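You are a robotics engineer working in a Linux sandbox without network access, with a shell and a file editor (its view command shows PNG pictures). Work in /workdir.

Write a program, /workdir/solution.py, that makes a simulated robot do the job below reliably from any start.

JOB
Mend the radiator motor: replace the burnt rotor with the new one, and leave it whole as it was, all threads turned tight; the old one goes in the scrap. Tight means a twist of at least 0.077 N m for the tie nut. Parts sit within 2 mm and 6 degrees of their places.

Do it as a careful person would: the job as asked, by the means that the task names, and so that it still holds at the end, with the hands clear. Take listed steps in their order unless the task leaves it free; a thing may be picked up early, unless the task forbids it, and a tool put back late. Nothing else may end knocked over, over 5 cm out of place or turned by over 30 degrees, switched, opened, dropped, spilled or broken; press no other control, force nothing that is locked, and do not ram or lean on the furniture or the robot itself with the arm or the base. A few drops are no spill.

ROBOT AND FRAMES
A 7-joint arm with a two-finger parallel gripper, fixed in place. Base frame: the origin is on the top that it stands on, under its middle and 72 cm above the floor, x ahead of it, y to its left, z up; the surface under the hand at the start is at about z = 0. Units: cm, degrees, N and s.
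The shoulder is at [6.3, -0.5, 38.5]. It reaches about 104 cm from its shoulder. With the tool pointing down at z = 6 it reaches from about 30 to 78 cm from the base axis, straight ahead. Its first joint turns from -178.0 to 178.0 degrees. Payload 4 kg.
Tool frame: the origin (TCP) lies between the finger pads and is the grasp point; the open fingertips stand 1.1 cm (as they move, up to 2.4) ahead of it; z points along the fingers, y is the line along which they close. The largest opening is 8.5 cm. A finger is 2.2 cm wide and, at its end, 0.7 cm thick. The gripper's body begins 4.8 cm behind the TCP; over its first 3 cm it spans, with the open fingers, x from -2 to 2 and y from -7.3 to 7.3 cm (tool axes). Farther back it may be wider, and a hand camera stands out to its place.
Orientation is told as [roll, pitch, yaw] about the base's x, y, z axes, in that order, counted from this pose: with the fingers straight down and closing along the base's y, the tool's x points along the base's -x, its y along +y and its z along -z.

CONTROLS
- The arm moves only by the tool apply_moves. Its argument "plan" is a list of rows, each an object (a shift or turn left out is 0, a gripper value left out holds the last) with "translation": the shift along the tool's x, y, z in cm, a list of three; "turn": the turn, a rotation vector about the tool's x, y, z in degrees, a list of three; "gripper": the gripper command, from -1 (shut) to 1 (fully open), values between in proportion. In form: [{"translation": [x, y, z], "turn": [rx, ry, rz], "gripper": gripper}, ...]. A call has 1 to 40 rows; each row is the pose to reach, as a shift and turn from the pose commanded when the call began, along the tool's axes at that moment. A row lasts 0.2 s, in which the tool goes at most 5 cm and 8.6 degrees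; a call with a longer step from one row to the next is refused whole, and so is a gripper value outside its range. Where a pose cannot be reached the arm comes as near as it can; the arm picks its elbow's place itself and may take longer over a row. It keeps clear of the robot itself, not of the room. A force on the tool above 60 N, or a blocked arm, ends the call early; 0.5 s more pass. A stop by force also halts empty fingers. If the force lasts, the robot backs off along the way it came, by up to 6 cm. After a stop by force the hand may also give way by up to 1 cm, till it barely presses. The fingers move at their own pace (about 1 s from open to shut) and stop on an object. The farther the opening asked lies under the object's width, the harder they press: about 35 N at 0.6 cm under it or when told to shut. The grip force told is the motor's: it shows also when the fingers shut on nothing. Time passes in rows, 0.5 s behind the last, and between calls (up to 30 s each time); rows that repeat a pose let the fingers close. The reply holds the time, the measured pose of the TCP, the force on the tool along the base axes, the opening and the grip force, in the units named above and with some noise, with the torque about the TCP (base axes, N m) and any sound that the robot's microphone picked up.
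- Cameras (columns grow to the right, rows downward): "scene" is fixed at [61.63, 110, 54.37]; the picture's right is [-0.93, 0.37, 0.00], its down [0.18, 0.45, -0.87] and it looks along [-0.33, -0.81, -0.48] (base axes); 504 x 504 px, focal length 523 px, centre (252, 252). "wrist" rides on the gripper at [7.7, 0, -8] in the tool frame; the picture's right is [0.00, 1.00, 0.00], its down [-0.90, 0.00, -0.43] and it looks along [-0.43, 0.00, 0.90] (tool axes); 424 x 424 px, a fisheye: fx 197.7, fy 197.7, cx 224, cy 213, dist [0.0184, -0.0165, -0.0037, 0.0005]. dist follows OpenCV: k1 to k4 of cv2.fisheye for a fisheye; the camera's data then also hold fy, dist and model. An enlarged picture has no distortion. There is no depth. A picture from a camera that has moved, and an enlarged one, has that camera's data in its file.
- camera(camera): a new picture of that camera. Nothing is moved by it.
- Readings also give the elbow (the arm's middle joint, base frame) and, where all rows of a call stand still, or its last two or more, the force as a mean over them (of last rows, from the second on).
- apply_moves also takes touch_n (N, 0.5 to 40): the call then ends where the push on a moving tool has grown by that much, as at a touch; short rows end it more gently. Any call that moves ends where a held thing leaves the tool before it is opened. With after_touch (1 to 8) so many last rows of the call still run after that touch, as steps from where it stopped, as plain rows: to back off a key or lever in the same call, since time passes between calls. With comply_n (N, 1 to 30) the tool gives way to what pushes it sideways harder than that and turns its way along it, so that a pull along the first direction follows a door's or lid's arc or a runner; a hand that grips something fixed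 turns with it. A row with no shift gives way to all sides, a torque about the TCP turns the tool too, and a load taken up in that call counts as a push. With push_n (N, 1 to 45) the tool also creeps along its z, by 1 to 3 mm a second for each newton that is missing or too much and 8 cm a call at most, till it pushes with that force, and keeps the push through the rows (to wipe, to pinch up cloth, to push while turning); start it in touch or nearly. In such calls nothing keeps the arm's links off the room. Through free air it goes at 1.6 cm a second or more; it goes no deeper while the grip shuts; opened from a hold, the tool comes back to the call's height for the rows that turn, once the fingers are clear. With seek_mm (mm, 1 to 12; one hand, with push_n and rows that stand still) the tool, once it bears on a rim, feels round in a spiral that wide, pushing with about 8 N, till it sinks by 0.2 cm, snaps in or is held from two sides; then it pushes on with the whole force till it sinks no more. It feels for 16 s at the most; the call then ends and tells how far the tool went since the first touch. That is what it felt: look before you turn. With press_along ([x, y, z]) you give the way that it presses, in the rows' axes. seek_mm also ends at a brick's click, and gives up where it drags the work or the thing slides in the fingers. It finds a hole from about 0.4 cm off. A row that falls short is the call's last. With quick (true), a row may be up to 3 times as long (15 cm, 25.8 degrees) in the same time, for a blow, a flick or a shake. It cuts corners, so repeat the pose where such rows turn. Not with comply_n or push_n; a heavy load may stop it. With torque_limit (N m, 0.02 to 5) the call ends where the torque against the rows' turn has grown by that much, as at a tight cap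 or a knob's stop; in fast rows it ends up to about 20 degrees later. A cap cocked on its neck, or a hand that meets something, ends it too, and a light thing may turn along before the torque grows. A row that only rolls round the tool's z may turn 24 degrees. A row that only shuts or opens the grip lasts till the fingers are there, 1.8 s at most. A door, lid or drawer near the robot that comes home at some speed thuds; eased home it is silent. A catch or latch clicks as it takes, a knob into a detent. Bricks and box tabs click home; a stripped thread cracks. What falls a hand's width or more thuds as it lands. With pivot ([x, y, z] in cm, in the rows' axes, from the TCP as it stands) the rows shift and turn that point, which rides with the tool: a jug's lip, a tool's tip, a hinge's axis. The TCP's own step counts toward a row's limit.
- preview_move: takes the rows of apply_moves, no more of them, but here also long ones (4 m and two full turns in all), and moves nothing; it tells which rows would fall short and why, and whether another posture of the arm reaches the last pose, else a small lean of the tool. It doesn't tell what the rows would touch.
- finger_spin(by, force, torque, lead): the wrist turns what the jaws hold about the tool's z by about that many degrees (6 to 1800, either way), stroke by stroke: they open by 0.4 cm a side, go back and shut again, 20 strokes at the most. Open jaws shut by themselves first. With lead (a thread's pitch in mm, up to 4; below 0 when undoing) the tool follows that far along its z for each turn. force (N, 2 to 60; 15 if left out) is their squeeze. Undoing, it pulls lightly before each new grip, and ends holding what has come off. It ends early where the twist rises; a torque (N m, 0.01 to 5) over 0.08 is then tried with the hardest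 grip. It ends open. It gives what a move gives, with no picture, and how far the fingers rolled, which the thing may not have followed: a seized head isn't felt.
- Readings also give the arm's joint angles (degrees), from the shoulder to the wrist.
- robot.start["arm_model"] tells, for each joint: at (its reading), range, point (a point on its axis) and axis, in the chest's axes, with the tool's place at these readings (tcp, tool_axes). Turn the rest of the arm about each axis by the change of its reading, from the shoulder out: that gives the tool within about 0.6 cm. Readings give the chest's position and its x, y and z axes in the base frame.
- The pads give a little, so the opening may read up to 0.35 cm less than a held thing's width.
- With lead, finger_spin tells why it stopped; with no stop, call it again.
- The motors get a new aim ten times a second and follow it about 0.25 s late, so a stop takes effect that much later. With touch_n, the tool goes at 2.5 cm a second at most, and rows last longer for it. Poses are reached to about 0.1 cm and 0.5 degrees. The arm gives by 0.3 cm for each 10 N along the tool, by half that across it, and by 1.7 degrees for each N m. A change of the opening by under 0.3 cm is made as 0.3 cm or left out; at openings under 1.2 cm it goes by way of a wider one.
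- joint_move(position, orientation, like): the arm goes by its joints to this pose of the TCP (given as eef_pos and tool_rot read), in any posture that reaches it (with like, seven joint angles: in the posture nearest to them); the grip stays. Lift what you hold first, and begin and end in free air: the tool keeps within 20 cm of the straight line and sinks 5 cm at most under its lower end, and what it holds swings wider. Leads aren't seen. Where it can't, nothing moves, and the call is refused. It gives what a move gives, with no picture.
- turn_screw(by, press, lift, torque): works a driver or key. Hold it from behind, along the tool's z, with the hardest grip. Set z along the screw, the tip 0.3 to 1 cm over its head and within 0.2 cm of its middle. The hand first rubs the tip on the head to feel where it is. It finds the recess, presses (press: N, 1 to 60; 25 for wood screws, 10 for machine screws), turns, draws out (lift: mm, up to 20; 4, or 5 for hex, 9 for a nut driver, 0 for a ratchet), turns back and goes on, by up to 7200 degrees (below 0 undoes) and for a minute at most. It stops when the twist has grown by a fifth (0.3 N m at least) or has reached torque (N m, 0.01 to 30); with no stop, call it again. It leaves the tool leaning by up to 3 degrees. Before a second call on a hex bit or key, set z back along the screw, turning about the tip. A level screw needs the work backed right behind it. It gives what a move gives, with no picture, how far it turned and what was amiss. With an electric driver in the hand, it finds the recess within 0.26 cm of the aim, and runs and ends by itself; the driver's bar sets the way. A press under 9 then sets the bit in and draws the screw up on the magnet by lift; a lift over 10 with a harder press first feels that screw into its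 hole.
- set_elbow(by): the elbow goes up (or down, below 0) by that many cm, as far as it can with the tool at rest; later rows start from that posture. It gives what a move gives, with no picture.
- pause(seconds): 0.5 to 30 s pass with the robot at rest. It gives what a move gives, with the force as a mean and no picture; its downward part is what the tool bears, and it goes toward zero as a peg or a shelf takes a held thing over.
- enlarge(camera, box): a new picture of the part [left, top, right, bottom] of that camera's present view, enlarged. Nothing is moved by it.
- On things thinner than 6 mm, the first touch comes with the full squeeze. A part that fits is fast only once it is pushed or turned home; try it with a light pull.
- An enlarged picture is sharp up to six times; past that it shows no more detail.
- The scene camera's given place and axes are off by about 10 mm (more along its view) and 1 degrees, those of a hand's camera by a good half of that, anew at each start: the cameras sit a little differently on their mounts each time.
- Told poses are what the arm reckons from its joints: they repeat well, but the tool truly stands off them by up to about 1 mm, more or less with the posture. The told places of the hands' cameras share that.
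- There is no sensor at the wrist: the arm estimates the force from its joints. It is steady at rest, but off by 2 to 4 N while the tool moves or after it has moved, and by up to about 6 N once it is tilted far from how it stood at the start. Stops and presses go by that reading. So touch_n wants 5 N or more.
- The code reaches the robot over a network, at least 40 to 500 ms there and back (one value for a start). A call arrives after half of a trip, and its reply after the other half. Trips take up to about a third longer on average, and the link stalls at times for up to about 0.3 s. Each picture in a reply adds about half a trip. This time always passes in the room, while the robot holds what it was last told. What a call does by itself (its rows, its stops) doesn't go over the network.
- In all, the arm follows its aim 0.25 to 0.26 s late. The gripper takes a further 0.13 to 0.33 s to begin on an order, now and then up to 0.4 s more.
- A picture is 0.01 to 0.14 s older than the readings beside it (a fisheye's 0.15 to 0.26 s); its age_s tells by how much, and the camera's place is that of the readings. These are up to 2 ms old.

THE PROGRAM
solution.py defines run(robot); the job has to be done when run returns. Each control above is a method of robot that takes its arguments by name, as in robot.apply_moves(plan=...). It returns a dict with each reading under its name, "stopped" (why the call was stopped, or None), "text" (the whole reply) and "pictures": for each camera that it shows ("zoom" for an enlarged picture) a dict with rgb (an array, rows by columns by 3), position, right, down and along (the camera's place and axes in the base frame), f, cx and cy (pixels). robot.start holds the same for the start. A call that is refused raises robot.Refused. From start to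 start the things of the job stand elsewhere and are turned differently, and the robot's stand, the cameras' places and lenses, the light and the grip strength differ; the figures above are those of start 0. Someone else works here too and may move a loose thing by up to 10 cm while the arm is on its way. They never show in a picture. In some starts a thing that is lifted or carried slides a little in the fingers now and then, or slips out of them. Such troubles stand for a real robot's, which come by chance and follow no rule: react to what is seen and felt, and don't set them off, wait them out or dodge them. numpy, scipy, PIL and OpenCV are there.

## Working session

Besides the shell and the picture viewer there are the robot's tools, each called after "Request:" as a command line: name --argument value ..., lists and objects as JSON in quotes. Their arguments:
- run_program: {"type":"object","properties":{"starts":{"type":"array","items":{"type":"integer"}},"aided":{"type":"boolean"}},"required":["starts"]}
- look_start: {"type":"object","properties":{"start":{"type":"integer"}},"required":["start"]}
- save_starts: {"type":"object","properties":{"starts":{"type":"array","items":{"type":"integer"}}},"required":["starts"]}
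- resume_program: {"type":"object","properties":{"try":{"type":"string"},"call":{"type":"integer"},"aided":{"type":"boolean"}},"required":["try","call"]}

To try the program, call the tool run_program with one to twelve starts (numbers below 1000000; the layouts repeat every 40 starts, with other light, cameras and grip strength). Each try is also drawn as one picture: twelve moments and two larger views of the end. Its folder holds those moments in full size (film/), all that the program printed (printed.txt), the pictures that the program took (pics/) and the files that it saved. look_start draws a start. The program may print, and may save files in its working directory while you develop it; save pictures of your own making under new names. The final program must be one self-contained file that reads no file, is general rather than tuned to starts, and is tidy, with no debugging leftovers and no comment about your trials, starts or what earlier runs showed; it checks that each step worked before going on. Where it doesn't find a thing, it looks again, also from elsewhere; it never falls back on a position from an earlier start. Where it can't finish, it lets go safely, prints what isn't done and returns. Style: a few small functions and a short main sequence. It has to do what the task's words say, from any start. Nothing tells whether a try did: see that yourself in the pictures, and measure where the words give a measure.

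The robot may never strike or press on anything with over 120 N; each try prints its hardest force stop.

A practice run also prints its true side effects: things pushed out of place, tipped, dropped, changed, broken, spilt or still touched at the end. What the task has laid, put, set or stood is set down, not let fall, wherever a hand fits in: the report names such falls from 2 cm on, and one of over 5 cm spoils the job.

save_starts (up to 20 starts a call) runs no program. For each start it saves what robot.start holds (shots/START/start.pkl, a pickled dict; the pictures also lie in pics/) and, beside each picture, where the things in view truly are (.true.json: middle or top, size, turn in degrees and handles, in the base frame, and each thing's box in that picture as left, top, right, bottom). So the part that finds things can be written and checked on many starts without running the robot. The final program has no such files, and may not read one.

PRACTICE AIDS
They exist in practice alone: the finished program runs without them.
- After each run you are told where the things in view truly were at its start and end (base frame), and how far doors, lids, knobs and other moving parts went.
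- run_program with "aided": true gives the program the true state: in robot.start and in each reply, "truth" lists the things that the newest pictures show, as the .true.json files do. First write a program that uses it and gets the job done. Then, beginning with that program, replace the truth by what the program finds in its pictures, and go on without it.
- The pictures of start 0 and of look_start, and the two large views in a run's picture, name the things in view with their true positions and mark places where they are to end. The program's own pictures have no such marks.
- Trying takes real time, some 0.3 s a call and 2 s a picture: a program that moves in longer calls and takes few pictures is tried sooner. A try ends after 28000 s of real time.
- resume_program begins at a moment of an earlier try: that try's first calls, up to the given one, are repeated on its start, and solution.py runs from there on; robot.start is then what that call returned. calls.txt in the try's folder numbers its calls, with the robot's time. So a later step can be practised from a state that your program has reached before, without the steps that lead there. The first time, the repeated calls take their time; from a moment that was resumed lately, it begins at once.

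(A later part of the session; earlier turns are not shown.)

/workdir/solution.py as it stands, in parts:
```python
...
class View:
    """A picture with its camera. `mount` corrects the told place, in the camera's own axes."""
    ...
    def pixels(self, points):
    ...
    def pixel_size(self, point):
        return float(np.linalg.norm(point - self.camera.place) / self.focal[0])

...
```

View /workdir/v/d.png

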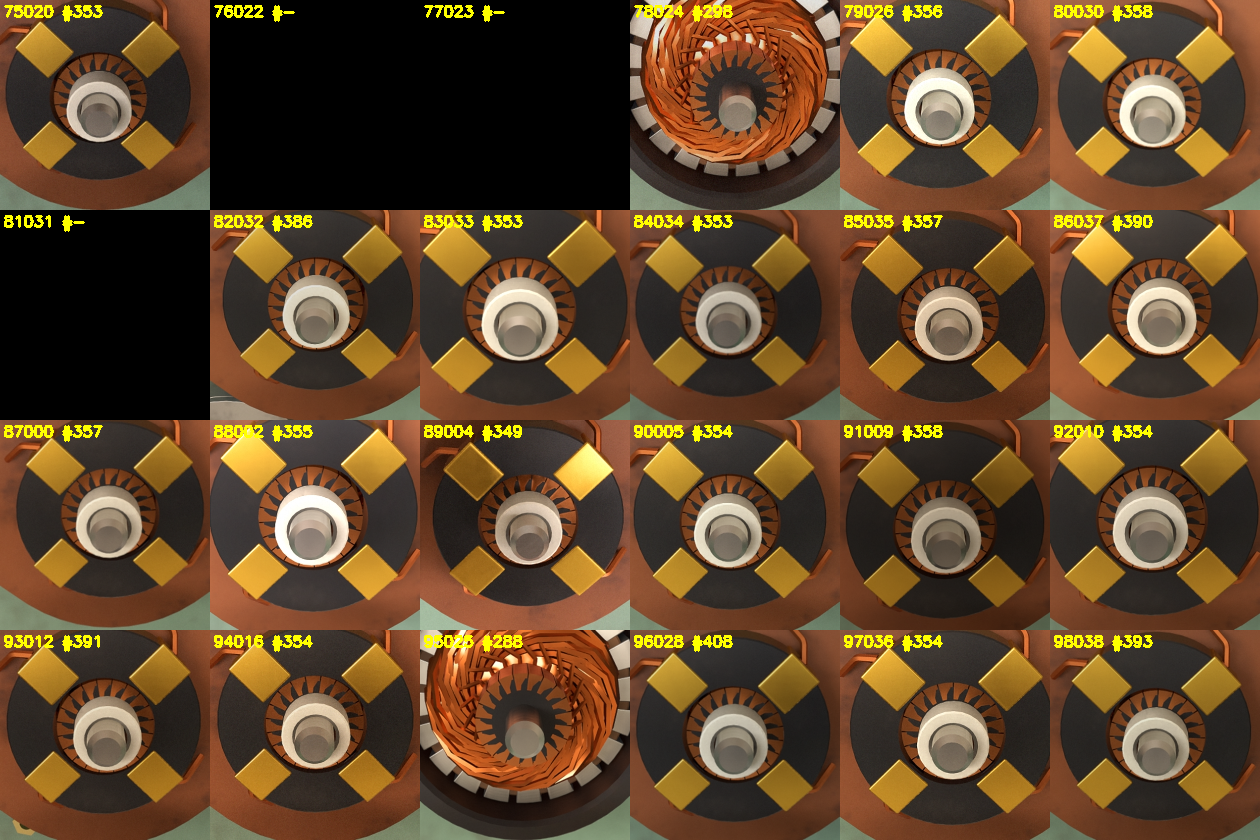

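```bash
cd /workdir && python - <<'EOF'
import json, glob, cv2, numpy as np
from solution import *
M={76022:(51,23),77023:(52.35,-19.8),78024:(50.9,25.45),81031:(58,18.4),95025:(52.35,-19.8)}
def load(f):
    d=json.load(open(f[:-4]+'.json')); d['rgb']=cv2.imread(f)[...,::-1]; return d
ims=[]
for s,(x,y) in M.items():
    for f in sorted(glob.glob(f'runs/04[01]_start{s}/pics/*_zoom.png')):
        v=View(load(f)); p=np.array([x,y,11.6])
        if np.linalg.norm(v.pixels(p)-212)<130 and v.pixel_size(p)*212<5: best=f
    im=cv2.resize(cv2.imread(best),(210,210)); cv2.putText(im,f'{s} #{best.split("/")[-1][:3]}',(3,16),0,0.5,(0,255,255),2); ims.append(im)
cv2.imwrite('v/e.png',np.hstack(ims))
EOF
```

```text
(no output)
```

View /workdir/v/e.png

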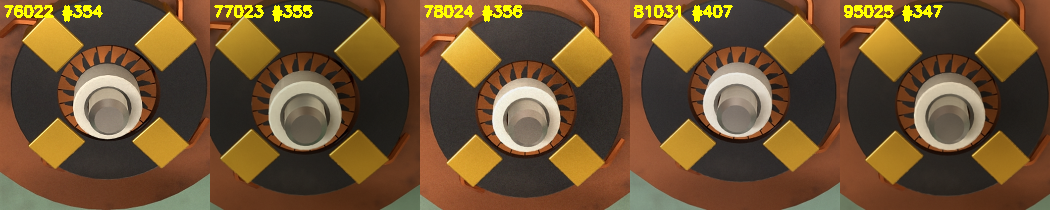

